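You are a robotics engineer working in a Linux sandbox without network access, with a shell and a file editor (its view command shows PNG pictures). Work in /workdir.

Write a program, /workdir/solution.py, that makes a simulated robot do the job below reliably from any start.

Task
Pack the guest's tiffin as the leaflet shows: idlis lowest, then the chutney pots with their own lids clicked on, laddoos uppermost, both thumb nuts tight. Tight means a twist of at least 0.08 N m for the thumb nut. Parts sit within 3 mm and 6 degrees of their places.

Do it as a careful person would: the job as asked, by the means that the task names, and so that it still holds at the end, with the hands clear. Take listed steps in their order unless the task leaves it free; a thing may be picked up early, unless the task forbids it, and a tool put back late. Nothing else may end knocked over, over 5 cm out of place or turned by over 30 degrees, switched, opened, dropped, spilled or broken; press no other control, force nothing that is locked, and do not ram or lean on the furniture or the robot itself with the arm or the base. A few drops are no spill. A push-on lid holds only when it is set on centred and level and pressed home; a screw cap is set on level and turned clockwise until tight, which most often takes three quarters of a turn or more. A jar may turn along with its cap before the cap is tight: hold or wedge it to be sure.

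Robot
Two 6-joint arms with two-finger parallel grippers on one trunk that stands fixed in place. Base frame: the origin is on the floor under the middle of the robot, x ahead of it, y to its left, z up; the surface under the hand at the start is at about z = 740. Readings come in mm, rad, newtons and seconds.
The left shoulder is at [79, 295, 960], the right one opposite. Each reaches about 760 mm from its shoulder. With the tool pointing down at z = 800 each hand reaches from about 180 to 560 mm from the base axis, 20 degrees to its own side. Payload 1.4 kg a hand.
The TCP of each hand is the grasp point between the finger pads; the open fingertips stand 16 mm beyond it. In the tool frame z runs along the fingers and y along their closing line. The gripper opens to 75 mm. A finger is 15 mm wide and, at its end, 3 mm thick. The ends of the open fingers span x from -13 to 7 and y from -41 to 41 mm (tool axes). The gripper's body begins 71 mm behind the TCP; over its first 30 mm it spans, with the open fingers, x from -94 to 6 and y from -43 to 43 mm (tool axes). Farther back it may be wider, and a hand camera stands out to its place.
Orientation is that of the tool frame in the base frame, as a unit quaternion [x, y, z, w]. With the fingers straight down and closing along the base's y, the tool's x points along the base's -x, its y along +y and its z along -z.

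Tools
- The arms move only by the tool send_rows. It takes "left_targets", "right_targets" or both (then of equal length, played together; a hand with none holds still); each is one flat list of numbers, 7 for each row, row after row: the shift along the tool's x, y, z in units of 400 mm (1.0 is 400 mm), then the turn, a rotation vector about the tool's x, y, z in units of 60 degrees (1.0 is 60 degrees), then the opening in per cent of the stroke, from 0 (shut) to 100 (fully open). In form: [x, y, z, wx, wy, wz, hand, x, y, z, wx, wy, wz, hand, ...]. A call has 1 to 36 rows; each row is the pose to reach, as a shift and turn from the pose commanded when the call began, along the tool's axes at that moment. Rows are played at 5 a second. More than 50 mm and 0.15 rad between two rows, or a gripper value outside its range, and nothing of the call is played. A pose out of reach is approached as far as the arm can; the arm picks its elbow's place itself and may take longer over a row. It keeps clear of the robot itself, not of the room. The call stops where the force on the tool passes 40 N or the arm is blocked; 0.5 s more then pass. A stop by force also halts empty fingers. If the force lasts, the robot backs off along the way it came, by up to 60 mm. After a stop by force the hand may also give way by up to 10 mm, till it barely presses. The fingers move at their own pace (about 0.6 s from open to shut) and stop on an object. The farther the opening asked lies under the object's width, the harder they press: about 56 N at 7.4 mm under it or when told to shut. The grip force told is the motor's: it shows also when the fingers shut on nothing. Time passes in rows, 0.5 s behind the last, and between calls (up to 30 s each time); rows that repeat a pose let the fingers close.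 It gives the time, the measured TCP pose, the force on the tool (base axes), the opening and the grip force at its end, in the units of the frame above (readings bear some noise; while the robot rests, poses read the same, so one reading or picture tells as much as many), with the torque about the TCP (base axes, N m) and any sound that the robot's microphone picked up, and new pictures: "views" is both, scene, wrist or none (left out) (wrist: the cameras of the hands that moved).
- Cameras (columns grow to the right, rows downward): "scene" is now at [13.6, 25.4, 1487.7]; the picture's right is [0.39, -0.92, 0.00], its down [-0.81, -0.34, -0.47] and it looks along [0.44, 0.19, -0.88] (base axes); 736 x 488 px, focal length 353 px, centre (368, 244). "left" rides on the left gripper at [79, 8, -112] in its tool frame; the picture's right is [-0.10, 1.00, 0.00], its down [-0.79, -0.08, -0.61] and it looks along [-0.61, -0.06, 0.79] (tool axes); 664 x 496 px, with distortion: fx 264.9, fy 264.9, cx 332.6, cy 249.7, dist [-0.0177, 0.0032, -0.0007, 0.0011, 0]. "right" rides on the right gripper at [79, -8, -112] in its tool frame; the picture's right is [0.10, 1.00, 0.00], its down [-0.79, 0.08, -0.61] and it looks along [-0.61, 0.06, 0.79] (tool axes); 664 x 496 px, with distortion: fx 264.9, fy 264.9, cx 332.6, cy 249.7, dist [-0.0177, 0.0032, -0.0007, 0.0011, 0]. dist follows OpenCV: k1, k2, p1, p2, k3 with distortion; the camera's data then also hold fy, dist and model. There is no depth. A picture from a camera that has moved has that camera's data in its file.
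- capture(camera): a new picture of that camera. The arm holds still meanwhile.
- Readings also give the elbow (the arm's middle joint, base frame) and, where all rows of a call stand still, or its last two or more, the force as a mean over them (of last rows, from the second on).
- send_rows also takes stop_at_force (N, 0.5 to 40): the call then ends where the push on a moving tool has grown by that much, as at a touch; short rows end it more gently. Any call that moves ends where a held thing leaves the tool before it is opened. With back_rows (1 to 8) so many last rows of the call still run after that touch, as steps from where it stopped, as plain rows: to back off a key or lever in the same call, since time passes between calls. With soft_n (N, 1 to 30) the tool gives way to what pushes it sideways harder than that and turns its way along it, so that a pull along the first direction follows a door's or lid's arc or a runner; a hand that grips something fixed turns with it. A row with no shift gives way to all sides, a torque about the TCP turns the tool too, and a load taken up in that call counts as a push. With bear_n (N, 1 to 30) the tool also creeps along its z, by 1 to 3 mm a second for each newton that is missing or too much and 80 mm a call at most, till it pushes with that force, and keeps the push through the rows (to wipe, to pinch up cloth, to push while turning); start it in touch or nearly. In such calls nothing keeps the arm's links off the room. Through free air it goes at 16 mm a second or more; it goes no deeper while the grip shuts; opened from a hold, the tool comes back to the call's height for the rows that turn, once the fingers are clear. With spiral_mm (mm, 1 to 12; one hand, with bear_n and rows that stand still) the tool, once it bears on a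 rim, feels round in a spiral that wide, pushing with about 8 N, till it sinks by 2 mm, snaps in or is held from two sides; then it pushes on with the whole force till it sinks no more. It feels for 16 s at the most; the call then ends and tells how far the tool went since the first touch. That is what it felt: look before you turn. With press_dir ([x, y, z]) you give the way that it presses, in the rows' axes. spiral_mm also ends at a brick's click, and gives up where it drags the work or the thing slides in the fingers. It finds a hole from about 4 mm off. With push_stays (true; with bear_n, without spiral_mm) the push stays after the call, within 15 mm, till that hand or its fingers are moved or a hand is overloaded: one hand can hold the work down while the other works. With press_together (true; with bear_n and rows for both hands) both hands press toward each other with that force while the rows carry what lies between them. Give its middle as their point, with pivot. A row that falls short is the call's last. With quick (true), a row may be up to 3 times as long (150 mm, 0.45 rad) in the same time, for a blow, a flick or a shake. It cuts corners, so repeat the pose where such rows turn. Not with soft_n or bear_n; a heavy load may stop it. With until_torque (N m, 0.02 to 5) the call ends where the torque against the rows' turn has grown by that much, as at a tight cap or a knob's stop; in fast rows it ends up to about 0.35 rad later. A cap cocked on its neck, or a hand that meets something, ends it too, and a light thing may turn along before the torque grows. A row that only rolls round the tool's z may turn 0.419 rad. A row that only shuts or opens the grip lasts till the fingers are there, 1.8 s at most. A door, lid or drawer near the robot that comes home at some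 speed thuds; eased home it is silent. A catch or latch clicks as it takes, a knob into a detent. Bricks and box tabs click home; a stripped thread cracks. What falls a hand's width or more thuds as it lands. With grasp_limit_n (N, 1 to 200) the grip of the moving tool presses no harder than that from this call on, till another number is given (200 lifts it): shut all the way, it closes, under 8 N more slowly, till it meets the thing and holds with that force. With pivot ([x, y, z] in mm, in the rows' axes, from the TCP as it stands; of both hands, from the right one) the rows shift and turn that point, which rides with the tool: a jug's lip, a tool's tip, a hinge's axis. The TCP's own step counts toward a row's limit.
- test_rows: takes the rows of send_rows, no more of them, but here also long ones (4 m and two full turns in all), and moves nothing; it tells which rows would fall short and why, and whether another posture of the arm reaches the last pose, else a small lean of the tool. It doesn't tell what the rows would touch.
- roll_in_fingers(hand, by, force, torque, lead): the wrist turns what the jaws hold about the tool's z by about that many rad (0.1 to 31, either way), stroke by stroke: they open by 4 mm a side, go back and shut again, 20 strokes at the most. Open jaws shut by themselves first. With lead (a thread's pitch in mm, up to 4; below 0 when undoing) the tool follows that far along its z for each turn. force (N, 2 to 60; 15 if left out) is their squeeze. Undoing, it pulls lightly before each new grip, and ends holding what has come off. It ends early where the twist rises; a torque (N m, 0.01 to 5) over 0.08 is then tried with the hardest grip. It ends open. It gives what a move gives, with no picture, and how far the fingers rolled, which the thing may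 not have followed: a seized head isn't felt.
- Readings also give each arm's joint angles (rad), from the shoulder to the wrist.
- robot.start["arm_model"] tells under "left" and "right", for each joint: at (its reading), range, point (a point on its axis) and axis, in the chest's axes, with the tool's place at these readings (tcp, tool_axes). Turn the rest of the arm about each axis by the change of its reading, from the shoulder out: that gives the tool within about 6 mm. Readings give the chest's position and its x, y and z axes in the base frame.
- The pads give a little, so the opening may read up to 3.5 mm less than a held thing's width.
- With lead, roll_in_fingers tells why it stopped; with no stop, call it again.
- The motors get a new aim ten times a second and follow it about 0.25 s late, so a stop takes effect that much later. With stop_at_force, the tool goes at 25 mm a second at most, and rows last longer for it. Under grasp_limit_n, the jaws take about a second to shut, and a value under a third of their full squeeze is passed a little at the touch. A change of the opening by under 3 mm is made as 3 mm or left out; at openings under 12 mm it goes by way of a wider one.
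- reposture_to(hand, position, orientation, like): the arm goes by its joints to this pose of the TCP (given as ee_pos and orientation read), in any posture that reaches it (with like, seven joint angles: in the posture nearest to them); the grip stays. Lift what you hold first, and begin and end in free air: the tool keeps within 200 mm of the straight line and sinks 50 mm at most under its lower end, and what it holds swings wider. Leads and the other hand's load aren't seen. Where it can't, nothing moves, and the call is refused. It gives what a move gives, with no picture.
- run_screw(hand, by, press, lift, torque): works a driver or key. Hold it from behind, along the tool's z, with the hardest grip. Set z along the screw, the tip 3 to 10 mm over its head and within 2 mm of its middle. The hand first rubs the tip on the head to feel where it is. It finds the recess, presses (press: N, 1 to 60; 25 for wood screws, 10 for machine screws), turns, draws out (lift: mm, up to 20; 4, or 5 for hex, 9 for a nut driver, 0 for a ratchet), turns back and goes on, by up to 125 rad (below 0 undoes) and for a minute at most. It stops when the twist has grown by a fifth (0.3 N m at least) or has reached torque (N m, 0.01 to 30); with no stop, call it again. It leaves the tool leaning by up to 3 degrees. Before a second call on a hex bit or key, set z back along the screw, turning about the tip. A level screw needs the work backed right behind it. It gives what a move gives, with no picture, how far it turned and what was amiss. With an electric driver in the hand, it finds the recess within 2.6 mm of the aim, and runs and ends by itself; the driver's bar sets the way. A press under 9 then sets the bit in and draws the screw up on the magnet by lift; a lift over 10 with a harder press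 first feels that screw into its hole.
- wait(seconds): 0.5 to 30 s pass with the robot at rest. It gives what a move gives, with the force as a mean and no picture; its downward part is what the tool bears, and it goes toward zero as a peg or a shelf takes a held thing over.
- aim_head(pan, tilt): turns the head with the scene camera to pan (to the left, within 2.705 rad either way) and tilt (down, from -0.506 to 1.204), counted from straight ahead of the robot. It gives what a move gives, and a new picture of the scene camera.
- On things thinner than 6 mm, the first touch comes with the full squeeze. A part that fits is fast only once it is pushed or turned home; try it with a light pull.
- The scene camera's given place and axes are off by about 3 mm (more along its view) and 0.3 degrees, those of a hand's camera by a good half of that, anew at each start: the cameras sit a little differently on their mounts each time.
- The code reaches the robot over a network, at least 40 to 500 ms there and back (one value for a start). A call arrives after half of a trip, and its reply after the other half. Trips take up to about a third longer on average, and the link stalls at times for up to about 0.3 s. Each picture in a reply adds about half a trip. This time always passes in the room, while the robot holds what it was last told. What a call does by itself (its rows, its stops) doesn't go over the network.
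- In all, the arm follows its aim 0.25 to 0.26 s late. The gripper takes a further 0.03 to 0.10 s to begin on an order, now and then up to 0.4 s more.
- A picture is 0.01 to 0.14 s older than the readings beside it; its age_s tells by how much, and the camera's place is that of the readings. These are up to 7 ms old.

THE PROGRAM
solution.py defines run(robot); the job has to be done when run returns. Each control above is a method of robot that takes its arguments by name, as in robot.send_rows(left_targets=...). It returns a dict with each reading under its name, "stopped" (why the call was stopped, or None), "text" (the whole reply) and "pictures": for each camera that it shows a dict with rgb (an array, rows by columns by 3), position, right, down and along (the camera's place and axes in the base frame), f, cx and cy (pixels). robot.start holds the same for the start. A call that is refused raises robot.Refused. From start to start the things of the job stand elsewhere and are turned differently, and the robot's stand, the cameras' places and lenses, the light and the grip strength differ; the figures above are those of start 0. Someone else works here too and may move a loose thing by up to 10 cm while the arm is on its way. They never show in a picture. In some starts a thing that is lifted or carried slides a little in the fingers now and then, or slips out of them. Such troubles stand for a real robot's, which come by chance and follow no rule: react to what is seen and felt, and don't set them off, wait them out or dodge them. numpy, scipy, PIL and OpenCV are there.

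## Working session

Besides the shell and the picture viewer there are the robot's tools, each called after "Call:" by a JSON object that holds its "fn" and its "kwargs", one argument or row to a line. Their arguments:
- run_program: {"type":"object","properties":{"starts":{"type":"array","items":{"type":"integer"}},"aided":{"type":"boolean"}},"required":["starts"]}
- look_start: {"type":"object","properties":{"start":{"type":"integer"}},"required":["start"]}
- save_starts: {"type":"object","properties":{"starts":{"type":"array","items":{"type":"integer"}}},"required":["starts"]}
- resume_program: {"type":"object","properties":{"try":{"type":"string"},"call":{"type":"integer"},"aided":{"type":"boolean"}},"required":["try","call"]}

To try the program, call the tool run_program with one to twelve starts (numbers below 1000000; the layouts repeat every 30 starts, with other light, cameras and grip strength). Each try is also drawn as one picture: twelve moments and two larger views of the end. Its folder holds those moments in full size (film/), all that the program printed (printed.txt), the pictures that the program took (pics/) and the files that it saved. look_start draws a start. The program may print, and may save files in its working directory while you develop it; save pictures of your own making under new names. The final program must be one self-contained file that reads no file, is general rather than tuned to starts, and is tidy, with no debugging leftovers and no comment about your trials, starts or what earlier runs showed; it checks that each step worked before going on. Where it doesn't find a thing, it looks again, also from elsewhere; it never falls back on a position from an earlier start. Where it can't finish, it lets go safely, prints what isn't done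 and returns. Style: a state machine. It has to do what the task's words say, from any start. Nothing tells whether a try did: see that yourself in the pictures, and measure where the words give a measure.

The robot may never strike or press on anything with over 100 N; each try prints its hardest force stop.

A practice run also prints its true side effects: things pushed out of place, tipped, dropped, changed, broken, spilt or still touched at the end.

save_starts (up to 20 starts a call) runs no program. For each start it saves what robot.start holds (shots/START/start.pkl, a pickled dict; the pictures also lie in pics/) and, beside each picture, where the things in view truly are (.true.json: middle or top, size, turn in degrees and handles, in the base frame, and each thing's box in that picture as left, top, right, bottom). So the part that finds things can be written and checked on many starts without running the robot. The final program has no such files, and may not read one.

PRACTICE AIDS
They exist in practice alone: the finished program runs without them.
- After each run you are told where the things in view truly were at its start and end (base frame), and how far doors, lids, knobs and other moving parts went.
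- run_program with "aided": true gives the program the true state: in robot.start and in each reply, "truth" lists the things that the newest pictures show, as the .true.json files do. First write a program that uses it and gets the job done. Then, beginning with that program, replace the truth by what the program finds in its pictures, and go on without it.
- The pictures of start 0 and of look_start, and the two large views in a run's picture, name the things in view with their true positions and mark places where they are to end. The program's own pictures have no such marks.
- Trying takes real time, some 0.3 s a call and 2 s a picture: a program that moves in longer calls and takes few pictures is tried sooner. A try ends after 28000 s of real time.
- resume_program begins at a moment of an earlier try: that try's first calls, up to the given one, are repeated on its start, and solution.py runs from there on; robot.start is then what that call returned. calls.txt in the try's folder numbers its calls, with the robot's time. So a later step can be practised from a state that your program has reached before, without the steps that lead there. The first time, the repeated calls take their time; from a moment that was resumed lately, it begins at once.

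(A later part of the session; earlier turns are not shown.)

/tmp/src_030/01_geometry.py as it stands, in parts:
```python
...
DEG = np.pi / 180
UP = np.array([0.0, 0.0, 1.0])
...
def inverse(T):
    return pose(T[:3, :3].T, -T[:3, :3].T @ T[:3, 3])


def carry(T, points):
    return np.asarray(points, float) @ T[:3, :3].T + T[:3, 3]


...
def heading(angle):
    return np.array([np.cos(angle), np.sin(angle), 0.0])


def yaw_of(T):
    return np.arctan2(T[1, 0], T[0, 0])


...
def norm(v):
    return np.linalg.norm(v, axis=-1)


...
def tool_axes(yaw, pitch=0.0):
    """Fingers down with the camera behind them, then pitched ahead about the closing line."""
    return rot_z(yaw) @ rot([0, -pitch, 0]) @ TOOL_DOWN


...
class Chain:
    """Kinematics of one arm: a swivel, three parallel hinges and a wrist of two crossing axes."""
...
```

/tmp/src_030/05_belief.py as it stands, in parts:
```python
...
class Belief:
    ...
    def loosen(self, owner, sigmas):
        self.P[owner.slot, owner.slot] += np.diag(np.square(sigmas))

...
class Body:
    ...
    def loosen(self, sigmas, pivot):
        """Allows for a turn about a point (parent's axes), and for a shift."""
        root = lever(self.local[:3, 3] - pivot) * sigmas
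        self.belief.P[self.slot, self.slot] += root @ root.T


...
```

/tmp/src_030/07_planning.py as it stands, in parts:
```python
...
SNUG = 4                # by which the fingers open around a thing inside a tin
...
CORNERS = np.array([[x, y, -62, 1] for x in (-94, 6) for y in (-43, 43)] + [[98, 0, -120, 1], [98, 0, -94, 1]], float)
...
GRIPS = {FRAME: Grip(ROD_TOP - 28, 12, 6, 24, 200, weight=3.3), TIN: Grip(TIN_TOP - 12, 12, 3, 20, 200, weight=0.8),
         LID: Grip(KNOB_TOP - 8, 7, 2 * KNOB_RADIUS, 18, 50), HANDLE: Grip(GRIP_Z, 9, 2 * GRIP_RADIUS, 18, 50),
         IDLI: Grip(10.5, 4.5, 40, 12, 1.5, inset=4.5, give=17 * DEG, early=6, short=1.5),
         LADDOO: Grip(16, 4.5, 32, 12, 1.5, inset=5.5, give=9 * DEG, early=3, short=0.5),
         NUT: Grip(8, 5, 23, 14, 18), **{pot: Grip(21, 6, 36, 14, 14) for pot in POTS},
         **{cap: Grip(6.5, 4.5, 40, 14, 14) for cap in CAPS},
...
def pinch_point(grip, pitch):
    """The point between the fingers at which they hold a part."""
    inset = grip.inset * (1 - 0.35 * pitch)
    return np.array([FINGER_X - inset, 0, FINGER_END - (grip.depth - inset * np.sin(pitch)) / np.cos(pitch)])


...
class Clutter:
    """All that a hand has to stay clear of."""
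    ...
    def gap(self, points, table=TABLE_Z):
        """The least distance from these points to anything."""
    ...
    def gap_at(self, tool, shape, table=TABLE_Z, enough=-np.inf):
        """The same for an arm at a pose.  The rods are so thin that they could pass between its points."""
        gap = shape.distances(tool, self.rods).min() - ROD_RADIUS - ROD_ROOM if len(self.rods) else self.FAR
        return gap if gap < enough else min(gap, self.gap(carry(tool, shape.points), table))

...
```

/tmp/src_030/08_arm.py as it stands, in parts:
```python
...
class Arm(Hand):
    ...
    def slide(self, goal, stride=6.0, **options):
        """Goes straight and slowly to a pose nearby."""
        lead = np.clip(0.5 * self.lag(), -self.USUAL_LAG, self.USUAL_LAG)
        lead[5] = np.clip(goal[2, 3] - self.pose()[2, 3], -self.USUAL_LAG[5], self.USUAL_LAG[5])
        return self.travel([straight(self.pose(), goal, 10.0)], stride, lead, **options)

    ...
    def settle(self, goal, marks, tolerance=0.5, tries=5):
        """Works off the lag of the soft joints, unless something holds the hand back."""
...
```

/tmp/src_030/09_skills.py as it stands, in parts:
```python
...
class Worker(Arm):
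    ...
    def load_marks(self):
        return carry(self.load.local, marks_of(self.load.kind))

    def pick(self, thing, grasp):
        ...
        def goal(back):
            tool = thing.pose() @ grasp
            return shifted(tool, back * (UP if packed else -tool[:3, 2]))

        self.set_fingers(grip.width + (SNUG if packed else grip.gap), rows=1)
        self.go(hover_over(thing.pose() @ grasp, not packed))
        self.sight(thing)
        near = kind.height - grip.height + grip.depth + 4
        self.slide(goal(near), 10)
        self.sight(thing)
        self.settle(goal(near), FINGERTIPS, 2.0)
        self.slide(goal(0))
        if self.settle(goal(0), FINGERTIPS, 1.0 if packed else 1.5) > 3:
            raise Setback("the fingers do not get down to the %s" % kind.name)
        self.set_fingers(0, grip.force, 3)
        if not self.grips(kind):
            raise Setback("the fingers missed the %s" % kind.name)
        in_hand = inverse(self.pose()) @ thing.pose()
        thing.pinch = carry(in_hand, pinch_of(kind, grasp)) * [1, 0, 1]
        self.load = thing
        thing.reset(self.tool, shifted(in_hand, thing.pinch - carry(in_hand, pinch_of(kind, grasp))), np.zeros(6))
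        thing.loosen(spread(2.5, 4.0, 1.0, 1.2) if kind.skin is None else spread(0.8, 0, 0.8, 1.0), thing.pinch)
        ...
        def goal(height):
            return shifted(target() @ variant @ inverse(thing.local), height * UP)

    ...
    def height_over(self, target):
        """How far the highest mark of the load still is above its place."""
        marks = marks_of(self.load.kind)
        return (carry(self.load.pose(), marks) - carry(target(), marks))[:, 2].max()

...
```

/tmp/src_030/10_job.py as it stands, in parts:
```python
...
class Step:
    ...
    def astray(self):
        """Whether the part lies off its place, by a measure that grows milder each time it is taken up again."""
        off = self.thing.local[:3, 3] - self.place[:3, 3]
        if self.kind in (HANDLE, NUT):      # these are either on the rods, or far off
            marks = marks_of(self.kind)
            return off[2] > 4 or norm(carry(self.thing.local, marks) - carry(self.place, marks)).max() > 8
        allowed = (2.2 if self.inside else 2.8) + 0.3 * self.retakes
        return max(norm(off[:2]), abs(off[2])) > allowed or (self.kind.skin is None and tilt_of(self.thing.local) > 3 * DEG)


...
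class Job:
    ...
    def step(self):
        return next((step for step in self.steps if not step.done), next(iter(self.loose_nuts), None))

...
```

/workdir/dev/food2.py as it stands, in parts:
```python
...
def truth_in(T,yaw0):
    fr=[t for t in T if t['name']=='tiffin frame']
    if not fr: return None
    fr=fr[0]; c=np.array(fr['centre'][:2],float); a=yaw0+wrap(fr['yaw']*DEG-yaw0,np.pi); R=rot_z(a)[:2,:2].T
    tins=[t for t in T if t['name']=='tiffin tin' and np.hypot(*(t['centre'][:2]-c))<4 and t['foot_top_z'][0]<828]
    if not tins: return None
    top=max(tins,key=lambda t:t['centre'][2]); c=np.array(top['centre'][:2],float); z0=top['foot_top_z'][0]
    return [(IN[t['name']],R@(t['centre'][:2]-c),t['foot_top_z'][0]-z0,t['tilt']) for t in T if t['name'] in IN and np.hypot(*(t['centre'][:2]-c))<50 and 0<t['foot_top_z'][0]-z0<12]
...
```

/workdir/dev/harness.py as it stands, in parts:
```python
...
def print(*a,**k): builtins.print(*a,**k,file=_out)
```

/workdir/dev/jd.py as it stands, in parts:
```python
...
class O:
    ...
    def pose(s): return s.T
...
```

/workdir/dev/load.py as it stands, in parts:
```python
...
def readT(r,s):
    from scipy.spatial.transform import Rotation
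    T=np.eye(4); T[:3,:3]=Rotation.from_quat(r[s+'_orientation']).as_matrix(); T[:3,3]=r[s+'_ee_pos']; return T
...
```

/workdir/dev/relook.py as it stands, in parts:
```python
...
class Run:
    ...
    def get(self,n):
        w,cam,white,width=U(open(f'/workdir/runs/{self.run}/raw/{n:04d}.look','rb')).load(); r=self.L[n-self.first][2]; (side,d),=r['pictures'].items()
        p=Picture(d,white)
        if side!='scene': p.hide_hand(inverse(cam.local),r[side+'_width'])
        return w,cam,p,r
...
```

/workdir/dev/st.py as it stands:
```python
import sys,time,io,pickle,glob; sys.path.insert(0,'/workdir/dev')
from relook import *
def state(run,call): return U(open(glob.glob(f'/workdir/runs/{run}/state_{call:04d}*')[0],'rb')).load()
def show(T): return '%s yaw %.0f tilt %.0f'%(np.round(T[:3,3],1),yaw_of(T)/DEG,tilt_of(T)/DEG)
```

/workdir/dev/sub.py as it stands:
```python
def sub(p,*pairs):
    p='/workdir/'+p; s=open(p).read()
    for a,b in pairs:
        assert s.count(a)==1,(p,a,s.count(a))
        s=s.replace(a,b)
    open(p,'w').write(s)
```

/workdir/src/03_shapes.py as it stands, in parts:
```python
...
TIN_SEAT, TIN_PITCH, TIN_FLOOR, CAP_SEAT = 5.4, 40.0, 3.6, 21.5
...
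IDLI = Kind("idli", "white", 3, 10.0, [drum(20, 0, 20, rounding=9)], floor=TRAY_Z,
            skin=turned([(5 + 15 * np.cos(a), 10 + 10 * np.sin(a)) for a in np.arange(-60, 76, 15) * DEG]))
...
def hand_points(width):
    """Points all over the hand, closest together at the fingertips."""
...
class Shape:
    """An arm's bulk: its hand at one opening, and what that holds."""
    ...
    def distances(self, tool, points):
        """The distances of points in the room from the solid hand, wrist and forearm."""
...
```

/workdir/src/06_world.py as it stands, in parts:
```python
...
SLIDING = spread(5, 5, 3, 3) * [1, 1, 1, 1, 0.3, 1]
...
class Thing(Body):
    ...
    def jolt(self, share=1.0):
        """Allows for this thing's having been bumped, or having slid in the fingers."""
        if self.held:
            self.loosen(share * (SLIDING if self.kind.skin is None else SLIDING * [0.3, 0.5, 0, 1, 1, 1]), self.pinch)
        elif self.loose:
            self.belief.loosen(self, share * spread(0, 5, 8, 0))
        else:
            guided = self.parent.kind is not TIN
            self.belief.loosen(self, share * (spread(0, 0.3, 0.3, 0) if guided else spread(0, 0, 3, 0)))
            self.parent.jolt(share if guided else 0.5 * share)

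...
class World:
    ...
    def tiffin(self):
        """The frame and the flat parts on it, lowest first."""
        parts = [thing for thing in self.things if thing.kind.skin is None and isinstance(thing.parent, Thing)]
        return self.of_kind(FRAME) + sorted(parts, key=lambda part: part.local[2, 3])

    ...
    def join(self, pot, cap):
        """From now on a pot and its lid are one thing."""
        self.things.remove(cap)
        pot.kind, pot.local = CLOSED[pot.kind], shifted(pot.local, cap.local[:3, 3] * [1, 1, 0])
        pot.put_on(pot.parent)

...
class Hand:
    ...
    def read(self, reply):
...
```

```bash
cd /workdir/dev; cat > push.py <<'EOF'
# the hand's way during the last stage of placing an idli, against the idlis that are already in
from food2 import *
import os,re
for run in sys.argv[1:]:
    R=Run(run); L=R.L; txt=open(f'/workdir/runs/{run}/out.txt').read()
    looks=sorted(int(os.path.basename(f)[:4]) for f in glob.glob(f'/workdir/runs/{run}/raw/*.look'))
    for m in re.finditer(r'#(\d+) fingers 44.0 -> [^\n]*\n#(\d+) == check step (\d) idli',txt):
        n=int(m[1]); step=int(m[3])
        if step!=int(os.environ.get('STEP',3)): continue
        a=max(k for k in looks if k<n); b=min(k for k in looks if k>n)
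        w,cam,p,r=R.get(a); tin=w.tiffin()[-1]; side=list(r['pictures'])[0]; link=cam.parent.parent; inv=inverse(tin.pose()); yaw=yaw_of(tin.pose())
        Sa=[s for s in truth_in(L[a][2]['truth'],yaw) or [] if s[0]=='i']; Sb=[s for s in truth_in(L[b][2]['truth'],yaw) or [] if s[0]=='i']
        held=[t for t in w.things if t.held][0]
        print(run,side,n,'before',[(s[1].round(1).tolist(),int(s[2])) for s in Sa],'after',[(s[1].round(1).tolist(),int(s[2])) for s in Sb],'pinch',held.local[:3,3].round(1))
        for k in range(a,b+1):
            r=L[k][2]; link.read(np.array(r[side+'_joint angles'])[Chain.MOVING],readT(r,side)); T=inv@cam.parent.pose(); wd=r[side+'_width']
            P=carry(T,hand_points(round(wd))*[1,1 if side=='left' else -1,1]); g=[]
            for s in Sa:
                if s[2]>6: continue
                q=P-[*s[1],TIN_FLOOR+10]; d=np.hypot(np.maximum(np.hypot(q[:,0],q[:,1])-10,0),q[:,2])-10; i=d.argmin(); g.append('%.1f at %s'%(d[i],carry(inverse(T),P[i]).round(0)))
            f=carry(T,held.local[:3,3]); zt=T[:3,2]; xh=-T[:3,0]
            print('    %d w %.1f foot %s yaw %.0f pitch %.0f roll %.0f F %s gap %s'%(k,wd,f.round(1),np.arctan2(xh[1],xh[0])/DEG,np.arcsin(xh[2])/DEG,np.arcsin(T[2,1])/DEG,(inv[:3,:3]@r[side+'_ft_force']).round(0),g))
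EOF
export OMP_NUM_THREADS=1; python3 push.py 030_start105 030_start90 030_start101 030_start104 030_start96 030_start97 030_start102
```

```text
030_start105 left 211 before [([-21.0, -14.0], 4)] after [([22.0, -15.0], 4), ([-25.0, -16.0], 4)] pinch [ 0.3 -0.4 19.6]
    208 w 37.9 foot [ 21.4 -12.6  15.3] yaw 135 pitch -3 roll 1 F [-0.  0.  1.] gap ['5.1 at [-9. 22. 11.]']
    209 w 37.9 foot [ 21.  -12.8  10.7] yaw 135 pitch -3 roll 2 F [ 0. -0.  2.] gap ['2.3 at [-9. 22. 11.]']
    210 w 37.9 foot [ 21.5 -12.3   9. ] yaw 135 pitch -3 roll 1 F [ 1.  1. -0.] gap ['0.9 at [-14.  23.   6.]']
    211 w 43.9 foot [ 20.6 -12.9   9.3] yaw 135 pitch -3 roll 1 F [1. 1. 1.] gap ['0.3 at [-14.  26.   6.]']
    212 w 43.9 foot [ 21.7 -11.9  32.9] yaw 135 pitch -3 roll 1 F [-1. -0. -2.] gap ['17.6 at [-5. 25. 16.]']
    213 w 43.9 foot [ 21.7 -11.9  32.9] yaw 135 pitch -3 roll 1 F [-0. -0. -1.] gap ['17.6 at [-5. 25. 16.]']
030_start90 right 201 before [([-19.2, -14.7], 4)] after [([-22.4, -15.6], 4), ([24.2, -14.6], 4)] pinch [ 0.5  0.9 21.3]
    197 w 37.2 foot [ 21.8 -12.1  15.6] yaw 135 pitch -1 roll -5 F [ 3. -1. -0.] gap ['4.3 at [-9. 22. 11.]']
    198 w 37.2 foot [ 21.  -12.1  12.6] yaw 135 pitch -0 roll -5 F [ 2. -0.  0.] gap ['1.7 at [-9. 22. 11.]']
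    199 w 37.2 foot [ 22.1 -12.    8.5] yaw 135 pitch -1 roll -5 F [ 3. -0.  0.] gap ['-0.4 at [-14.  23.   6.]']
    200 w 37.2 foot [ 22.8 -12.4   8.1] yaw 135 pitch -1 roll -5 F [ 9. -3.  2.] gap ['-0.5 at [-14.  23.   6.]']
    201 w 44.5 foot [ 22.3 -13.2   8.6] yaw 135 pitch -1 roll -5 F [0. 1. 0.] gap ['-1.0 at [-14.  26.   6.]']
    202 w 44.5 foot [ 23.1 -13.6  33.1] yaw 135 pitch -1 roll -5 F [-8.  3. -3.] gap ['17.2 at [-5. 25. 16.]']
    203 w 44.5 foot [ 22.9 -13.3  32.7] yaw 135 pitch -1 roll -5 F [ 0.  1. -1.] gap ['16.7 at [-5. 25. 16.]']
030_start101 left 224 before [([-22.3, -13.2], 4)] after [([22.0, -12.7], 4), ([-25.2, -14.0], 4)] pinch [ 1.6 -0.3 20.7]
    219 w 38.9 foot [ 20.7 -12.9  15.9] yaw 135 pitch -2 roll 2 F [0. 1. 1.] gap ['6.3 at [-9. 23. 11.]']
    220 w 38.9 foot [ 21.4 -12.5  10.6] yaw 135 pitch -3 roll 2 F [6. 7. 2.] gap ['3.3 at [-9. 23. 11.]']
    221 w 38.9 foot [ 22.4 -11.4   7.9] yaw 135 pitch -2 roll 1 F [1. 2. 0.] gap ['1.3 at [-14.  24.   6.]']
    222 w 38.9 foot [ 20.9 -12.    8. ] yaw 135 pitch -2 roll 1 F [1. 1. 0.] gap ['0.8 at [-14.  24.   6.]']
    223 w 38.9 foot [ 20.8 -12.    8.1] yaw 135 pitch -2 roll 1 F [0. 1. 1.] gap ['0.9 at [-14.  24.   6.]']
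    224 w 43.8 foot [ 21.1 -12.1   8.1] yaw 135 pitch -2 roll 1 F [ 0. -1. -0.] gap ['0.5 at [-14.  26.   6.]']
    225 w 43.8 foot [ 21.7 -11.2  31.2] yaw 135 pitch -2 roll 1 F [-1. -0. -2.] gap ['17.0 at [-5. 25. 16.]']
    226 w 43.8 foot [ 21.6 -11.2  31.2] yaw 135 pitch -2 roll 1 F [-0. -0. -1.] gap ['17.0 at [-5. 25. 16.]']
030_start104 left 195 before [([-23.3, -13.5], 4)] after [([21.8, -11.8], 4), ([-25.0, -15.0], 4)] pinch [ 1.1 -0.4 18.7]
    191 w 39.0 foot [ 20.9 -12.3  15.6] yaw 135 pitch -2 roll 1 F [1. 1. 1.] gap ['5.6 at [-9. 23. 11.]']
    192 w 39.0 foot [ 20.5 -13.1  10.5] yaw 135 pitch -2 roll 2 F [-0.  0.  2.] gap ['2.2 at [-14.  24.   6.]']
    193 w 39.0 foot [ 21.  -12.5   9.8] yaw 135 pitch -2 roll 2 F [-1.  0. -0.] gap ['1.8 at [-14.  24.   6.]']
    194 w 39.0 foot [ 21.7 -11.5   8.9] yaw 135 pitch -2 roll 2 F [ 1. -0.  0.] gap ['1.4 at [-14.  24.   6.]']
    195 w 44.2 foot [ 21.4 -11.5   7.9] yaw 135 pitch -2 roll 1 F [1. 1. 0.] gap ['-0.3 at [-14.  26.   6.]']
    196 w 44.2 foot [22.8 -9.3 30.9] yaw 135 pitch -2 roll 1 F [ 3.  3. -1.] gap ['16.0 at [-5. 25. 16.]']
    197 w 44.2 foot [22.8 -9.6 31.1] yaw 135 pitch -2 roll 1 F [ 0. -1. -0.] gap ['16.3 at [-5. 25. 16.]']
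030_start96 left 189 before [([-23.0, -13.0], 4)] after [([23.0, -12.0], 4), ([-22.0, -13.0], 4)] pinch [ 0.5 -0.2 19.7]
    185 w 38.1 foot [ 20.7 -12.3  15.6] yaw 135 pitch -3 roll 1 F [-1.  2.  0.] gap ['6.2 at [-9. 22. 11.]']
    186 w 38.1 foot [ 20.3 -12.8  11. ] yaw 135 pitch -3 roll 1 F [-1. -1.  1.] gap ['3.0 at [-14.  23.   6.]']
    187 w 38.1 foot [ 20.8 -12.4   9.5] yaw 135 pitch -3 roll 1 F [-1.  0.  1.] gap ['2.1 at [-14.  23.   6.]']
    188 w 38.1 foot [ 21.7 -11.7   8.4] yaw 135 pitch -3 roll 1 F [-1. -1.  1.] gap ['1.7 at [-14.  23.   6.]']
    189 w 43.9 foot [ 21.9 -11.5   8. ] yaw 135 pitch -3 roll 1 F [2. 1. 2.] gap ['0.6 at [-14.  26.   6.]']
    190 w 43.9 foot [23.4 -9.9 32. ] yaw 135 pitch -4 roll 0 F [ 0.  0. -1.] gap ['18.2 at [-5. 25. 16.]']
    191 w 43.9 foot [23.4 -9.9 32.1] yaw 135 pitch -4 roll 0 F [-1.  0. -2.] gap ['18.3 at [-5. 25. 16.]']
030_start97 left 248 before [([-22.4, -12.7], 4)] after [([22.5, -13.3], 4), ([-22.4, -12.7], 4)] pinch [ 0.3 -0.3 21.3]
    245 w 39.1 foot [ 21.4 -12.5  15.6] yaw 130 pitch -7 roll 1 F [1. 0. 1.] gap ['5.9 at [-9. 23. 11.]']
    246 w 39.1 foot [ 21.1 -12.6  10.4] yaw 130 pitch -7 roll 1 F [1. 2. 1.] gap ['2.2 at [-9. 23. 11.]']
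    247 w 39.1 foot [ 21.1 -12.6  10.5] yaw 130 pitch -7 roll 1 F [1. 0. 1.] gap ['2.3 at [-9. 23. 11.]']
    248 w 44.1 foot [ 21.4 -12.5   9.7] yaw 130 pitch -7 roll 2 F [ 0. -0.  0.] gap ['1.1 at [-9. 25. 11.]']
    249 w 44.1 foot [ 22.4 -10.5  33.3] yaw 130 pitch -7 roll 1 F [-0. -0. -1.] gap ['18.8 at [-5. 25. 16.]']
    250 w 44.1 foot [ 22.3 -10.6  33.3] yaw 130 pitch -7 roll 1 F [ 0. -0. -1.] gap ['18.8 at [-5. 25. 16.]']
030_start102 left 201 before [([-23.0, -14.5], 4)] after [([23.3, -13.4], 4), ([-23.0, -14.5], 4)] pinch [ 0.8 -0.1 20.8]
    198 w 37.7 foot [ 20.8 -12.1  15.5] yaw 135 pitch -3 roll -1 F [-0. -0.  1.] gap ['5.9 at [-9. 22. 11.]']
    199 w 37.7 foot [ 21.8 -11.7   9.1] yaw 135 pitch -3 roll -1 F [5. 4. 1.] gap ['1.9 at [-13.  23.   6.]']
    200 w 37.7 foot [ 21.5 -11.9   9.2] yaw 135 pitch -3 roll -1 F [1. 1. 1.] gap ['1.9 at [-13.  23.   6.]']
    201 w 43.9 foot [ 21.1 -12.3   9.2] yaw 135 pitch -3 roll -1 F [0. 1. 1.] gap ['1.0 at [-13.  26.   6.]']
    202 w 43.9 foot [22.4 -9.9 32.7] yaw 135 pitch -3 roll -1 F [-1. -0. -0.] gap ['18.2 at [-5. 25. 16.]']
    203 w 43.9 foot [22.4 -9.9 32.7] yaw 135 pitch -3 roll -1 F [ 0. -0. -1.] gap ['18.2 at [-5. 25. 16.]']
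```

```bash
cd /workdir/dev; cat > /tmp/t.py <<'EOF'
import sys; sys.path.insert(0,'/workdir/dev')
from st import *
job=state('030_start105',185); w=job.world; step=job.steps[3]; tin=step.base.thing; first=job.steps[2].thing; first.local=job.steps[2].place
fr=w.tiffin()[0]
others=lambda keep:[t for t in w.things if t not in keep]
cl={'idli':Clutter(w,others([first])),'tin':Clutter(w,others([tin])),'rod':Clutter(w,others([fr]))}
import dataclasses
for arm in job.arms:
  sh=Shape(arm,44)
  print(arm.side)
  for inset,depth in ((4.5,4.5),(6.5,4.5),(4.5,3.5)):
    g=dataclasses.replace(GRIPS[IDLI],inset=inset,depth=depth)
    for lift in (0,3):
      for pitch in (-12,-8,-4,0):
        o=[]
        for yaw in (120,125,130,135,140,145):
            R=tool_axes(yaw*DEG,pitch*DEG); pin=pinch_point(g,0.)
            c=step.place[:3,3]+(6+lift+10.5)*UP-1.5*heading(330*DEG)
            T=tin.pose()@pose(R,c-R@pin)
            o.append('%d: %4.1f %4.1f %4.1f'%(yaw,cl['idli'].gap(carry(T,sh.points),0)-1.5,cl['tin'].gap(carry(T,sh.points),0),sh.distances(T,cl['rod'].rods).min()-3))
        print(inset,depth,lift,'%3d'%pitch,' | '.join(o))
EOF
export OMP_NUM_THREADS=1; python3 /tmp/t.py; sed -n 168,176p ../src/03_shapes.py
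```

```text
left
4.5 4.5 0 -12 120: -2.6 -1.1  6.4 | 125: -2.4  0.7  5.5 | 130: -2.0  0.7  4.2 | 135: -1.2  0.7  2.6 | 140:  0.1  0.9 -1.5 | 145:  1.8  2.6 -8.1
4.5 4.5 0  -8 120: -2.3 -0.5  3.1 | 125: -1.5  1.7  2.4 | 130: -1.0  3.8  1.5 | 135: -0.2  4.3  0.6 | 140:  1.0  4.6 -1.5 | 145:  2.6  5.6 -8.0
4.5 4.5 0  -4 120: -1.9  0.6  4.5 | 125: -1.1  1.7  4.1 | 130:  0.1  2.9  3.7 | 135:  0.8  4.2  3.5 | 140:  2.0  5.6 -1.5 | 145:  3.5  6.9 -8.0
4.5 4.5 0   0 120: -1.5 -0.2  3.1 | 125: -0.7  0.9  6.8 | 130:  0.4  2.0 10.1 | 135:  1.9  3.3  4.7 | 140:  3.0  4.6 -1.5 | 145:  4.5  5.8 -8.0
4.5 4.5 3 -12 120: -0.9 -1.2  8.6 | 125: -0.2  1.0  7.6 | 130:  0.7  3.1  6.3 | 135:  1.3  3.7  4.7 | 140:  2.3  3.8 -1.5 | 145:  3.8  4.5 -8.0
4.5 4.5 3  -8 120: -0.4  1.4  5.8 | 125:  0.2  2.2  5.1 | 130:  1.3  3.9  4.3 | 135:  2.4  5.2  3.4 | 140:  3.3  6.6 -1.5 | 145:  4.7  8.1 -8.0
4.5 4.5 3  -4 120:  0.1  0.8  6.9 | 125:  0.7  1.8  7.1 | 130:  1.7  3.0  6.7 | 135:  3.1  4.3  4.7 | 140:  4.4  5.6 -1.5 | 145:  5.7  7.1 -8.0
4.5 4.5 3   0 120:  0.6  0.3  3.1 | 125:  1.2  0.9  6.8 | 130:  2.2  2.0 10.4 | 135:  3.5  3.3  4.8 | 140:  5.1  4.6 -1.5 | 145:  6.7  6.0 -8.0
6.5 4.5 0 -12 120: -1.6 -0.3  5.2 | 125: -1.4  1.2  4.2 | 130: -0.7  1.2  2.9 | 135:  0.3  1.2  1.4 | 140:  1.8  2.0 -1.5 | 145:  3.0  3.8 -8.1
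6.5 4.5 0  -8 120: -1.0  0.3  2.5 | 125: -0.5  1.6  1.8 | 130:  0.1  2.8  0.9 | 135:  1.2  4.0  0.1 | 140:  2.6  5.4 -1.5 | 145:  4.3  6.6 -8.0
6.5 4.5 0  -4 120: -0.7 -0.4  4.7 | 125:  0.3  0.7  4.3 | 130:  1.1  1.8  4.0 | 135:  2.1  3.0  3.7 | 140:  3.4  4.3 -1.5 | 145:  5.1  5.7 -8.0
6.5 4.5 0   0 120: -0.4 -1.2  1.1 | 125:  0.6 -0.2  4.8 | 130:  2.0  0.8  8.4 | 135:  3.0  2.0  4.7 | 140:  4.3  3.3 -1.5 | 145:  6.0  4.6 -8.0
6.5 4.5 3 -12 120:  0.4 -0.3  7.4 | 125:  1.3  1.8  6.4 | 130:  1.8  3.8  5.2 | 135:  2.6  4.2  3.7 | 140:  3.9  4.5 -1.5 | 145:  5.5  5.5 -8.0
6.5 4.5 3  -8 120:  0.7  1.0  5.3 | 125:  1.7  1.8  4.6 | 130:  2.7  2.9  3.8 | 135:  3.6  4.1  3.0 | 140:  4.7  5.5 -1.5 | 145:  6.3  6.9 -8.0
6.5 4.5 3  -4 120:  1.1  0.5  4.9 | 125:  2.0  0.9  7.3 | 130:  3.2  1.9  6.9 | 135:  4.5  3.1  4.7 | 140:  5.7  4.4 -1.5 | 145:  7.1  5.8 -8.0
6.5 4.5 3   0 120:  1.5 -0.1  1.1 | 125:  2.4  0.2  4.8 | 130:  3.6  0.9  8.4 | 135:  5.1  2.0  4.8 | 140:  6.6  3.3 -1.5 | 145:  8.0  4.6 -8.0
4.5 3.5 0 -12 120: -2.2 -1.2  7.3 | 125: -1.6  0.9  6.3 | 130: -1.2  1.7  5.0 | 135: -0.5  1.7  3.5 | 140:  0.6  1.8 -1.5 | 145:  2.2  2.9 -8.1
4.5 3.5 0  -8 120: -1.8 -0.5  4.0 | 125: -1.1  1.6  3.3 | 130: -0.1  3.7  2.5 | 135:  0.5  5.2  1.5 | 140:  1.6  5.6 -1.5 | 145:  3.2  6.4 -8.0
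4.5 3.5 0  -4 120: -1.4  0.7  5.5 | 125: -0.6  1.8  5.1 | 130:  0.5  3.0  4.7 | 135:  1.6  4.3  4.5 | 140:  2.7  5.6 -1.5 | 145:  4.2  7.1 -8.0
4.5 3.5 0   0 120: -0.8 -0.2  3.1 | 125: -0.1  0.9  6.8 | 130:  0.9  2.0 10.4 | 135:  2.4  3.3  4.7 | 140:  3.8  4.6 -1.5 | 145:  5.2  6.0 -7.9
4.5 3.5 3 -12 120: -0.3 -0.6  9.5 | 125:  0.4  0.9  8.4 | 130:  1.4  3.0  7.2 | 135:  2.1  4.7  4.7 | 140:  3.0  4.7 -1.5 | 145:  4.4  5.3 -8.0
4.5 3.5 3  -8 120:  0.2  2.2  6.8 | 125:  0.8  2.9  6.1 | 130:  1.8  4.2  5.2 | 135:  3.2  5.5  4.3 | 140:  4.1  6.8 -1.5 | 145:  5.4  8.3 -8.0
4.5 3.5 3  -4 120:  0.8  1.6  7.0 | 125:  1.4  2.3  8.1 | 130:  2.3  3.3  7.7 | 135:  3.6  4.5  4.7 | 140:  5.2  5.8 -1.5 | 145:  6.4  7.2 -8.0
4.5 3.5 3   0 120:  1.2  1.0  3.1 | 125:  2.0  1.5  6.8 | 130:  2.9  2.4 10.4 | 135:  4.2  3.5  4.8 | 140:  5.7  4.7 -1.5 | 145:  7.5  6.1 -8.0
right
4.5 4.5 0 -12 120: -2.6 -1.1 13.2 | 125: -2.4  0.7 15.9 | 130: -2.0  0.7 10.5 | 135: -1.2  0.7  4.7 | 140:  0.1  0.9 -1.5 | 145:  1.8  2.6 -8.1
4.5 4.5 0  -8 120: -2.3 -0.5 10.4 | 125: -1.5  1.7 13.5 | 130: -1.0  3.8 10.5 | 135: -0.2  4.3  4.7 | 140:  1.0  4.6 -1.5 | 145:  2.6  5.6 -8.0
4.5 4.5 0  -4 120: -1.9  0.6  6.9 | 125: -1.1  1.7 10.4 | 130:  0.1  2.9 10.5 | 135:  0.8  4.2  4.7 | 140:  2.0  5.6 -1.5 | 145:  3.5  6.9 -8.0
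4.5 4.5 0   0 120: -1.5 -0.2  3.1 | 125: -0.7  0.9  6.8 | 130:  0.4  2.0 10.4 | 135:  1.9  3.3  4.7 | 140:  3.0  4.6 -1.5 | 145:  4.5  5.8 -8.0
4.5 4.5 3 -12 120: -0.9 -1.2 13.2 | 125: -0.2  1.0 15.9 | 130:  0.7  3.1 10.5 | 135:  1.3  3.7  4.7 | 140:  2.3  3.8 -1.5 | 145:  3.8  4.5 -8.0
4.5 4.5 3  -8 120: -0.4  1.4 10.4 | 125:  0.2  2.2 13.5 | 130:  1.3  3.9 10.5 | 135:  2.4  5.2  4.7 | 140:  3.3  6.6 -1.5 | 145:  4.7  8.1 -8.0
4.5 4.5 3  -4 120:  0.1  0.8  6.9 | 125:  0.7  1.8 10.4 | 130:  1.7  3.0 10.5 | 135:  3.1  4.3  4.7 | 140:  4.4  5.6 -1.5 | 145:  5.7  7.1 -8.0
4.5 4.5 3   0 120:  0.6  0.3  3.1 | 125:  1.2  0.9  6.8 | 130:  2.2  2.0 10.4 | 135:  3.5  3.3  4.8 | 140:  5.1  4.6 -1.5 | 145:  6.7  6.0 -8.0
6.5 4.5 0 -12 120: -1.6 -0.3 11.4 | 125: -1.4  1.2 14.2 | 130: -0.7  1.2 10.5 | 135:  0.3  1.2  4.7 | 140:  1.8  2.0 -1.5 | 145:  3.0  3.8 -8.1
6.5 4.5 0  -8 120: -1.0  0.3  8.5 | 125: -0.5  1.6 11.7 | 130:  0.1  2.8 10.5 | 135:  1.2  4.0  4.7 | 140:  2.6  5.4 -1.5 | 145:  4.3  6.6 -8.0
6.5 4.5 0  -4 120: -0.7 -0.4  4.9 | 125:  0.3  0.7  8.5 | 130:  1.1  1.8 10.5 | 135:  2.1  3.0  4.7 | 140:  3.4  4.3 -1.5 | 145:  5.1  5.7 -8.0
6.5 4.5 0   0 120: -0.4 -1.2  1.1 | 125:  0.6 -0.2  4.8 | 130:  2.0  0.8  8.4 | 135:  3.0  2.0  4.7 | 140:  4.3  3.3 -1.5 | 145:  6.0  4.6 -8.0
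6.5 4.5 3 -12 120:  0.4 -0.3 11.4 | 125:  1.3  1.8 14.2 | 130:  1.8  3.8 10.5 | 135:  2.6  4.2  4.7 | 140:  3.9  4.5 -1.5 | 145:  5.5  5.5 -8.0
6.5 4.5 3  -8 120:  0.7  1.0  8.5 | 125:  1.7  1.8 11.7 | 130:  2.7  2.9 10.5 | 135:  3.6  4.1  4.7 | 140:  4.7  5.5 -1.5 | 145:  6.3  6.9 -8.0
6.5 4.5 3  -4 120:  1.1  0.5  4.9 | 125:  2.0  0.9  8.4 | 130:  3.2  1.9 10.5 | 135:  4.5  3.1  4.7 | 140:  5.7  4.4 -1.5 | 145:  7.1  5.8 -8.0
6.5 4.5 3   0 120:  1.5 -0.1  1.1 | 125:  2.4  0.2  4.8 | 130:  3.6  0.9  8.4 | 135:  5.1  2.0  4.8 | 140:  6.6  3.3 -1.5 | 145:  8.0  4.6 -8.0
4.5 3.5 0 -12 120: -2.2 -1.2 13.4 | 125: -1.6  0.9 15.9 | 130: -1.2  1.7 10.5 | 135: -0.5  1.7  4.7 | 140:  0.6  1.8 -1.5 | 145:  2.2  2.9 -8.1
4.5 3.5 0  -8 120: -1.8 -0.5 10.5 | 125: -1.1  1.6 13.7 | 130: -0.1  3.7 10.5 | 135:  0.5  5.2  4.7 | 140:  1.6  5.6 -1.5 | 145:  3.2  6.4 -8.0
4.5 3.5 0  -4 120: -1.4  0.7  7.0 | 125: -0.6  1.8 10.5 | 130:  0.5  3.0 10.5 | 135:  1.6  4.3  4.7 | 140:  2.7  5.6 -1.5 | 145:  4.2  7.1 -8.0
4.5 3.5 0   0 120: -0.8 -0.2  3.1 | 125: -0.1  0.9  6.8 | 130:  0.9  2.0 10.4 | 135:  2.4  3.3  4.7 | 140:  3.8  4.6 -1.5 | 145:  5.2  6.0 -7.9
4.5 3.5 3 -12 120: -0.3 -0.6 13.4 | 125:  0.4  0.9 15.9 | 130:  1.4  3.0 10.5 | 135:  2.1  4.7  4.7 | 140:  3.0  4.7 -1.5 | 145:  4.4  5.3 -8.0
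4.5 3.5 3  -8 120:  0.2  2.2 10.6 | 125:  0.8  2.9 13.7 | 130:  1.8  4.2 10.5 | 135:  3.2  5.5  4.7 | 140:  4.1  6.8 -1.5 | 145:  5.4  8.3 -8.0
4.5 3.5 3  -4 120:  0.8  1.6  7.0 | 125:  1.4  2.3 10.5 | 130:  2.3  3.3 10.5 | 135:  3.6  4.5  4.7 | 140:  5.2  5.8 -1.5 | 145:  6.4  7.2 -8.0
4.5 3.5 3   0 120:  1.2  1.0  3.1 | 125:  2.0  1.5  6.8 | 130:  2.9  2.4 10.4 | 135:  4.2  3.5  4.8 | 140:  5.7  4.7 -1.5 | 145:  7.5  6.1 -8.0
    return edges([*corners, corners[0]], spacing)[:, :3]


@functools.cache
def hand_points(width):
    """Points all over the hand, closest together at the fingertips."""
    cuts = [finger_section(z, width) for z in (FINGER_END, 11, 6, 0, -6, -12, -19, -26, -33, -40, -47, -55)]
    finger = np.vstack([*cuts, *(along_loop(cut, 8.0) for cut in cuts)])
    points = [finger, finger * [1, -1, 1]]
```

```bash
cd /workdir; cat > /tmp/e.py <<'EOF'
import sys; sys.path.insert(0,'/workdir/dev')
from sub import sub
sub('src/07_planning.py',('inset=4.5, give=17','inset=5.5, give=17'))
sub('src/06_world.py',
('''            self.loosen(share * (SLIDING if self.kind.skin is None else SLIDING * [0.3, 0.5, 0, 1, 1, 1]), self.pinch)''',
'''            turning = [1, 1, 1] if self.kind.skin is None else [0, 0, 0] if self.kind.food else [0.3, 0.5, 0]
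            self.loosen(share * SLIDING * [*turning, 1, 1, 1], self.pinch)'''))
sub('src/09_skills.py',
('''        self.slide(goal(0))
        self.settle(goal(-0.3), self.load_marks(), 0.8 if base else 2.0, 3)
        if base and self.height_over(target) > grip.early + 4:''',
'''        idlis = Clutter(self.world, [thing for thing in self.world.things if thing.kind is not IDLI or thing.loose])
        last = next((height for height in range(3) if idlis.gap_at(goal(height), Shape(self, grip.width + SNUG), 0) > 4.5), 3)
        last *= base is not None        # an idli that the fingers brush on opening slips away to the wall
        self.slide(goal(last))
        self.settle(goal(last - 0.3), self.load_marks(), 0.8 if base else 2.0, 3)
        if base and self.height_over(target) > grip.early + last + 4:'''))
sub('src/10_job.py',('(2.2 if self.inside','(2.3 if self.inside'))
EOF
python3 /tmp/e.py; grep -n "red pot lid" runs/030_start93/out.txt | grep -E "plan|Setback" | head -30; grep -n "robot's body" runs/030_*/out.txt runs/029_*/out.txt runs/028_*/out.txt runs/027_*/out.txt| cut -c1-260 | head -40
```

```text
408:   plan right red pot lid [219.9 -43.4 740.2] yaw -0.3 tilt 0.1 pitch 0 to [ 415. -330.  740.] yaw 0.0 tilt 0.0 1.1s
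427:Setback: the fingers do not get down to the red pot lid
433:   plan right red pot lid [222.8 -42.6 740.2] yaw -0.1 tilt 0.1 pitch 24 to [362.9  -6.7 810.6] yaw 71.2 tilt 0.1 0.5s
452:Setback: the fingers do not get down to the red pot lid
458:   plan left red pot lid [222.6 -42.7 740.2] yaw -0.2 tilt 0.1 pitch 16 to [362.9  -6.7 810.6] yaw 71.1 tilt 0.1 0.7s
477:Setback: the fingers do not get down to the red pot lid
483:   plan right red pot lid [222.6 -42.6 740.2] yaw -0.7 tilt 0.1 pitch 45 to [ 415. -330.  740.] yaw 0.0 tilt 0.0 1.1s
492:Setback: the fingers do not get down to the red pot lid
498:   plan left red pot lid [223.  -44.3 740.2] yaw -0.3 tilt 0.1 pitch 39 to [362.7  -6.4 810.8] yaw 71.0 tilt 0.1 0.5s
517:Setback: the fingers do not get down to the red pot lid
523:   plan right red pot lid [222.7 -43.8 740.2] yaw -1.7 tilt 0.1 pitch 0 to [362.7  -6.3 810.8] yaw 70.9 tilt 0.1 0.6s
542:Setback: the fingers do not get down to the red pot lid
548:   plan left red pot lid [223.  -44.  740.2] yaw -1.5 tilt 0.1 pitch 16 to [362.6  -6.2 810.9] yaw 70.9 tilt 0.1 0.5s
568:Setback: the fingers do not get down to the red pot lid
574:   plan left red pot lid [222.9 -44.  740.2] yaw -1.5 tilt 0.1 pitch 16 to [362.6  -6.1 811. ] yaw 70.8 tilt 0.1 0.6s
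593:Setback: the fingers do not get down to the red pot lid
runs/030_start93/out.txt:412:   #543 right hand out of reach, approached as far as the arm can: row 2 (row 2: the arm would meet the robot's body; short by 8.0 mm and 0.0 rad)
runs/030_start93/out.txt:414:   #545 right hand out of reach, approached as far as the arm can: row 2 (row 2: the arm would meet the robot's body; short by 5.0 mm and 0.0 rad)
runs/030_start93/out.txt:415:   #546 right hand out of reach, approached as far as the arm can: row 1 (row 1: the arm would meet the robot's body; short by 3.0 mm and 0.0 rad)
runs/030_start93/out.txt:416:   #547 right hand out of reach, approached as far as the arm can: row 2 (row 2: the arm would meet the robot's body; short by 6.0 mm and 0.0 rad)
runs/030_start93/out.txt:417:   #548 right hand out of reach, approached as far as the arm can: row 2 (row 2: the arm would meet the robot's body; short by 6.0 mm and 0.0 rad)
runs/030_start93/out.txt:418:   #549 right hand out of reach, approached as far as the arm can: row 1 (row 1: the arm would meet the robot's body; short by 3.0 mm and 0.0 rad)
runs/030_start93/out.txt:420:   #550 right hand out of reach, approached as far as the arm can: row 1 (row 1: the arm would meet the robot's body; short by 4.0 mm and 0.0 rad)
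runs/030_start93/out.txt:421:   #551 right hand out of reach, approached as far as the arm can: row 1 (row 1: the arm would meet the robot's body; short by 3.0 mm and 0.0 rad)
runs/030_start93/out.txt:422:   #552 right hand out of reach, approached as far as the arm can: row 2 (row 2: the arm would meet the robot's body; short by 6.0 mm and 0.0 rad)
runs/030_start93/out.txt:423:   #553 right hand out of reach, approached as far as the arm can: row 1 (row 1: the arm would meet the robot's body; short by 3.0 mm and 0.0 rad)
runs/030_start93/out.txt:424:   #554 right hand out of reach, approached as far as the arm can: row 1 (row 1: the arm would meet the robot's body; short by 3.0 mm and 0.0 rad)
runs/030_start93/out.txt:425:   #555 right hand out of reach, approached as far as the arm can: row 2 (row 2: the arm would meet the robot's body; short by 5.0 mm and 0.0 rad)
runs/030_start93/out.txt:437:   #564 right hand out of reach, approached as far as the arm can: row 1 (row 1: the arm would meet the robot's body; short by 6.0 mm and 0.0 rad)
runs/030_start93/out.txt:439:   #566 right hand out of reach, approached as far as the arm can: row 2 (row 2: the arm would meet the robot's body; short by 6.0 mm and 0.0 rad)
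runs/030_start93/out.txt:440:   #567 right hand out of reach, approached as far as the arm can: row 1 (row 1: the arm would meet the robot's body; short by 3.0 mm and 0.0 rad)
runs/030_start93/out.txt:441:   #568 right hand out of reach, approached as far as the arm can: row 1 (row 1: the arm would meet the robot's body; short by 4.0 mm and 0.0 rad)
runs/030_start93/out.txt:442:   #569 right hand out of reach, approached as far as the arm can: row 1 (row 1: the arm would meet the robot's body; short by 3.0 mm and 0.0 rad)
runs/030_start93/out.txt:443:   #570 right hand out of reach, approached as far as the arm can: row 2 (row 2: the arm would meet the robot's body; short by 5.0 mm and 0.0 rad)
runs/030_start93/out.txt:445:   #571 right hand out of reach, approached as far as the arm can: row 1 (row 1: the arm would meet the robot's body; short by 4.0 mm and 0.0 rad)
runs/030_start93/out.txt:446:   #572 right hand out of reach, approached as far as the arm can: row 2 (row 2: the arm would meet the robot's body; short by 3.0 mm and 0.0 rad)
runs/030_start93/out.txt:447:   #573 right hand out of reach, approached as far as the arm can: row 3 (row 3: the arm would meet the robot's body; short by 3.0 mm and 0.0 rad)
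runs/030_start93/out.txt:448:   #574 right hand out of reach, approached as far as the arm can: row 1 (row 1: the arm would meet the robot's body; short by 3.0 mm and 0.0 rad)
runs/030_start93/out.txt:449:   #575 right hand out of reach, approached as far as the arm can: row 2 (row 2: the arm would meet the robot's body; short by 6.0 mm and 0.0 rad)
runs/030_start93/out.txt:450:   #576 right hand out of reach, approached as far as the arm can: row 1 (row 1: the arm would meet the robot's body; short by 3.0 mm and 0.0 rad)
runs/030_start93/out.txt:462:   #586 left hand out of reach, approached as far as the arm can: row 2 (row 2: the arm would meet the robot's body; short by 3.0 mm and 0.0 rad)
runs/030_start93/out.txt:464:   #588 left hand out of reach, approached as far as the arm can: row 2 (row 2: the arm would meet the robot's body; short by 6.0 mm and 0.0 rad)
runs/030_start93/out.txt:465:   #589 left hand out of reach, approached as far as the arm can: row 2 (row 2: the arm would meet the robot's body; short by 6.0 mm and 0.0 rad)
runs/030_start93/out.txt:466:   #590 left hand out of reach, approached as far as the arm can: row 2 (row 2: the arm would meet the robot's body; short by 6.0 mm and 0.0 rad)
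runs/030_start93/out.txt:467:   #591 left hand out of reach, approached as far as the arm can: row 1 (row 1: the arm would meet the robot's body; short by 3.0 mm and 0.0 rad)
runs/030_start93/out.txt:468:   #592 left hand out of reach, approached as far as the arm can: row 2 (row 2: the arm would meet the robot's body; short by 6.0 mm and 0.0 rad)
runs/030_start93/out.txt:470:   #593 left hand out of reach, approached as far as the arm can: row 1 (row 1: the arm would meet the robot's body; short by 5.0 mm and 0.0 rad)
runs/030_start93/out.txt:471:   #594 left hand out of reach, approached as far as the arm can: row 1 (row 1: the arm would meet the robot's body; short by 3.0 mm and 0.0 rad)
runs/030_start93/out.txt:472:   #595 left hand out of reach, approached as far as the arm can: row 2 (row 2: the arm would meet the robot's body; short by 6.0 mm and 0.0 rad)
runs/030_start93/out.txt:473:   #596 left hand out of reach, approached as far as the arm can: row 2 (row 2: the arm would meet the robot's body; short by 6.0 mm and 0.0 rad)
runs/030_start93/out.txt:474:   #597 left hand out of reach, approached as far as the arm can: row 2 (row 2: the arm would meet the robot's body; short by 6.0 mm and 0.0 rad)
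runs/030_start93/out.txt:475:   #598 left hand out of reach, approached as far as the arm can: row 1 (row 1: the arm would meet the robot's body; short by 3.0 mm and 0.0 rad)
runs/030_start93/out.txt:489:   #612 right hand out of reach, approached as far as the arm can: row 3 (row 3: the arm would meet the robot's body; short by 3.0 mm and 0.017 rad)
runs/030_start93/out.txt:490:   #613 right hand out of reach, approached as far as the arm can: row 2 (row 2: the arm would meet the robot's body; short by 4.0 mm and 0.017 rad)
runs/030_start93/out.txt:501:   #623 left hand out of reach, approached as far as the arm can: row 27 (row 27: the arm would meet the robot's body; short by 9.0 mm and 0.0 rad)
runs/030_start93/out.txt:503:   #625 left hand out of reach, approached as far as the arm can: row 1 (row 1: the arm would meet the robot's body; short by 6.0 mm and 0.0 rad)
```

```bash
cd /workdir; grep -c "robot's body" runs/0[23]*/out.txt | grep -v ":0"; ls dev; cat > /tmp/t.py <<'EOF'
import sys; sys.path.insert(0,'/workdir/dev')
from st import *
L=log('030_start93'); print({k:L[0][2][k] for k in ('chest position','chest axes')}); last=None
for n,(name,kw,r) in enumerate(L):
    if "robot's body" in r.get('text',''):
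        side='left' if 'left_targets' in kw else 'right'; T=readT(r,side)
        if last is not None and norm(T[:3,3]-last)<6: continue
        last=T[:3,3]; C=(T@CORNERS.T)[:3].T; xh=-T[:3,0]
        print(n,side,T[:3,3].round(0),'yaw %.0f pitch %.0f'%(np.arctan2(xh[1],xh[0])/DEG,np.arcsin(xh[2])/DEG),'corner',C[C[:,0].argmin()].round(0),C[:,0].argmin(),'q',np.round(r[side+'_joint angles'],2),'elbow',r[side+'_elbow'])
EOF
python3 /tmp/t.py
```

```text
runs/026_start33/out.txt:5
runs/030_start93/out.txt:87
ba.py
ba2.py
ba3.py
ba4.py
ba5.py
ba6.py
ba7.py
body1.py
cal1.py
cal2.py
cal3.py
calls.py
chk1.py
clear1.py
clear2.py
colours.py
det1.py
dry.py
dry30.py
dry31.py
e1.py
e2.py
e3.py
e4.py
e5.py
e6.py
e7.py
e8.py
edge1.py
ends.py
explib.py
flakes.py
food.py
food2.py
fr1.py
gp.py
gp_data.py
harness.py
hooks.py
idata.py
idl.py
intin.py
jd.py
kin.py
lag2.py
lag3.py
lagfit.py
land.py
load.py
lp.py
mapcmp.py
maps.py
mk.sh
mo.py
mont.py
nut.py
plot.py
pnp.py
push.py
relook.py
rep2.py
replay.py
simplan.py
sing.py
sm.sh
smoke.py
st.py
stiff.py
sub.py
tb.py
tr.py
truth.py
x1.py
x2.py
x3.py
x4.py
x5.py
x6.py
x7.py
x8.py
zbias.py
zoom.py
{'chest position': [-0.0, -0.1, 960.0], 'chest axes': [[1.0, 0.0, 0.0], [0.0, 1.0, 0.0], [0.0, 0.0, 1.0]]}
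543 right [212. -34. 818.] yaw 86 pitch 2 corner [168. -39. 879.] 3 q [ 1.11  0.42  0.    1.98  0.7   1.57 -0.39] elbow [116.8, -185.9, 1201.0]
564 right [218. -58. 813.] yaw 86 pitch 25 corner [173. -87. 867.] 3 q [ 0.93  0.12  0.    2.44  0.21  1.33 -0.52] elbow [89.9, -260.0, 1222.1]
573 right [218. -57. 806.] yaw 86 pitch 25 corner [174. -86. 860.] 3 q [ 0.93  0.14  0.    2.45  0.18  1.33 -0.52] elbow [93.8, -254.1, 1221.0]
586 left [215. -41. 816.] yaw -89 pitch 20 corner [172. -15. 872.] 2 q [ 1.12  0.43  0.    1.99  0.41  1.42 -0.4 ] elbow [115.9, 184.0, 1199.9]
612 right [225. -44. 761.] yaw 117 pitch 46 corner [178. -44. 871.] 1 q [ 0.71  0.43  0.    2.44  0.03  0.8  -1.22] elbow [158.2, -214.8, 1200.1]
623 left [217. -20. 824.] yaw -89 pitch 43 corner [174.  27. 865.] 2 q [ 0.99  0.19  0.    2.45 -0.16  1.19 -0.44] elbow [98.0, 242.1, 1219.1]
632 left [217. -23. 808.] yaw -89 pitch 43 corner [174.  24. 849.] 2 q [ 0.99  0.26  0.    2.45 -0.22  1.19 -0.44] elbow [107.0, 227.1, 1215.0]
647 right [215. -35. 813.] yaw 84 pitch 2 corner [171. -39. 875.] 3 q [ 1.09  0.44  0.    1.98  0.69  1.57 -0.38] elbow [120.9, -182.0, 1199.2]
667 left [208. -43. 836.] yaw -70 pitch 20 corner [161. -32. 894.] 2 q [ 1.14  0.38  0.    1.96  0.46  1.51 -0.07] elbow [109.1, 191.9, 1205.1]
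690 left [212. -38. 812.] yaw -90 pitch 19 corner [ 169. -106.  902.] 0 q [ 1.13  0.44  0.    1.99  0.42  1.42 -0.43] elbow [116.0, 181.1, 1199.1]
```

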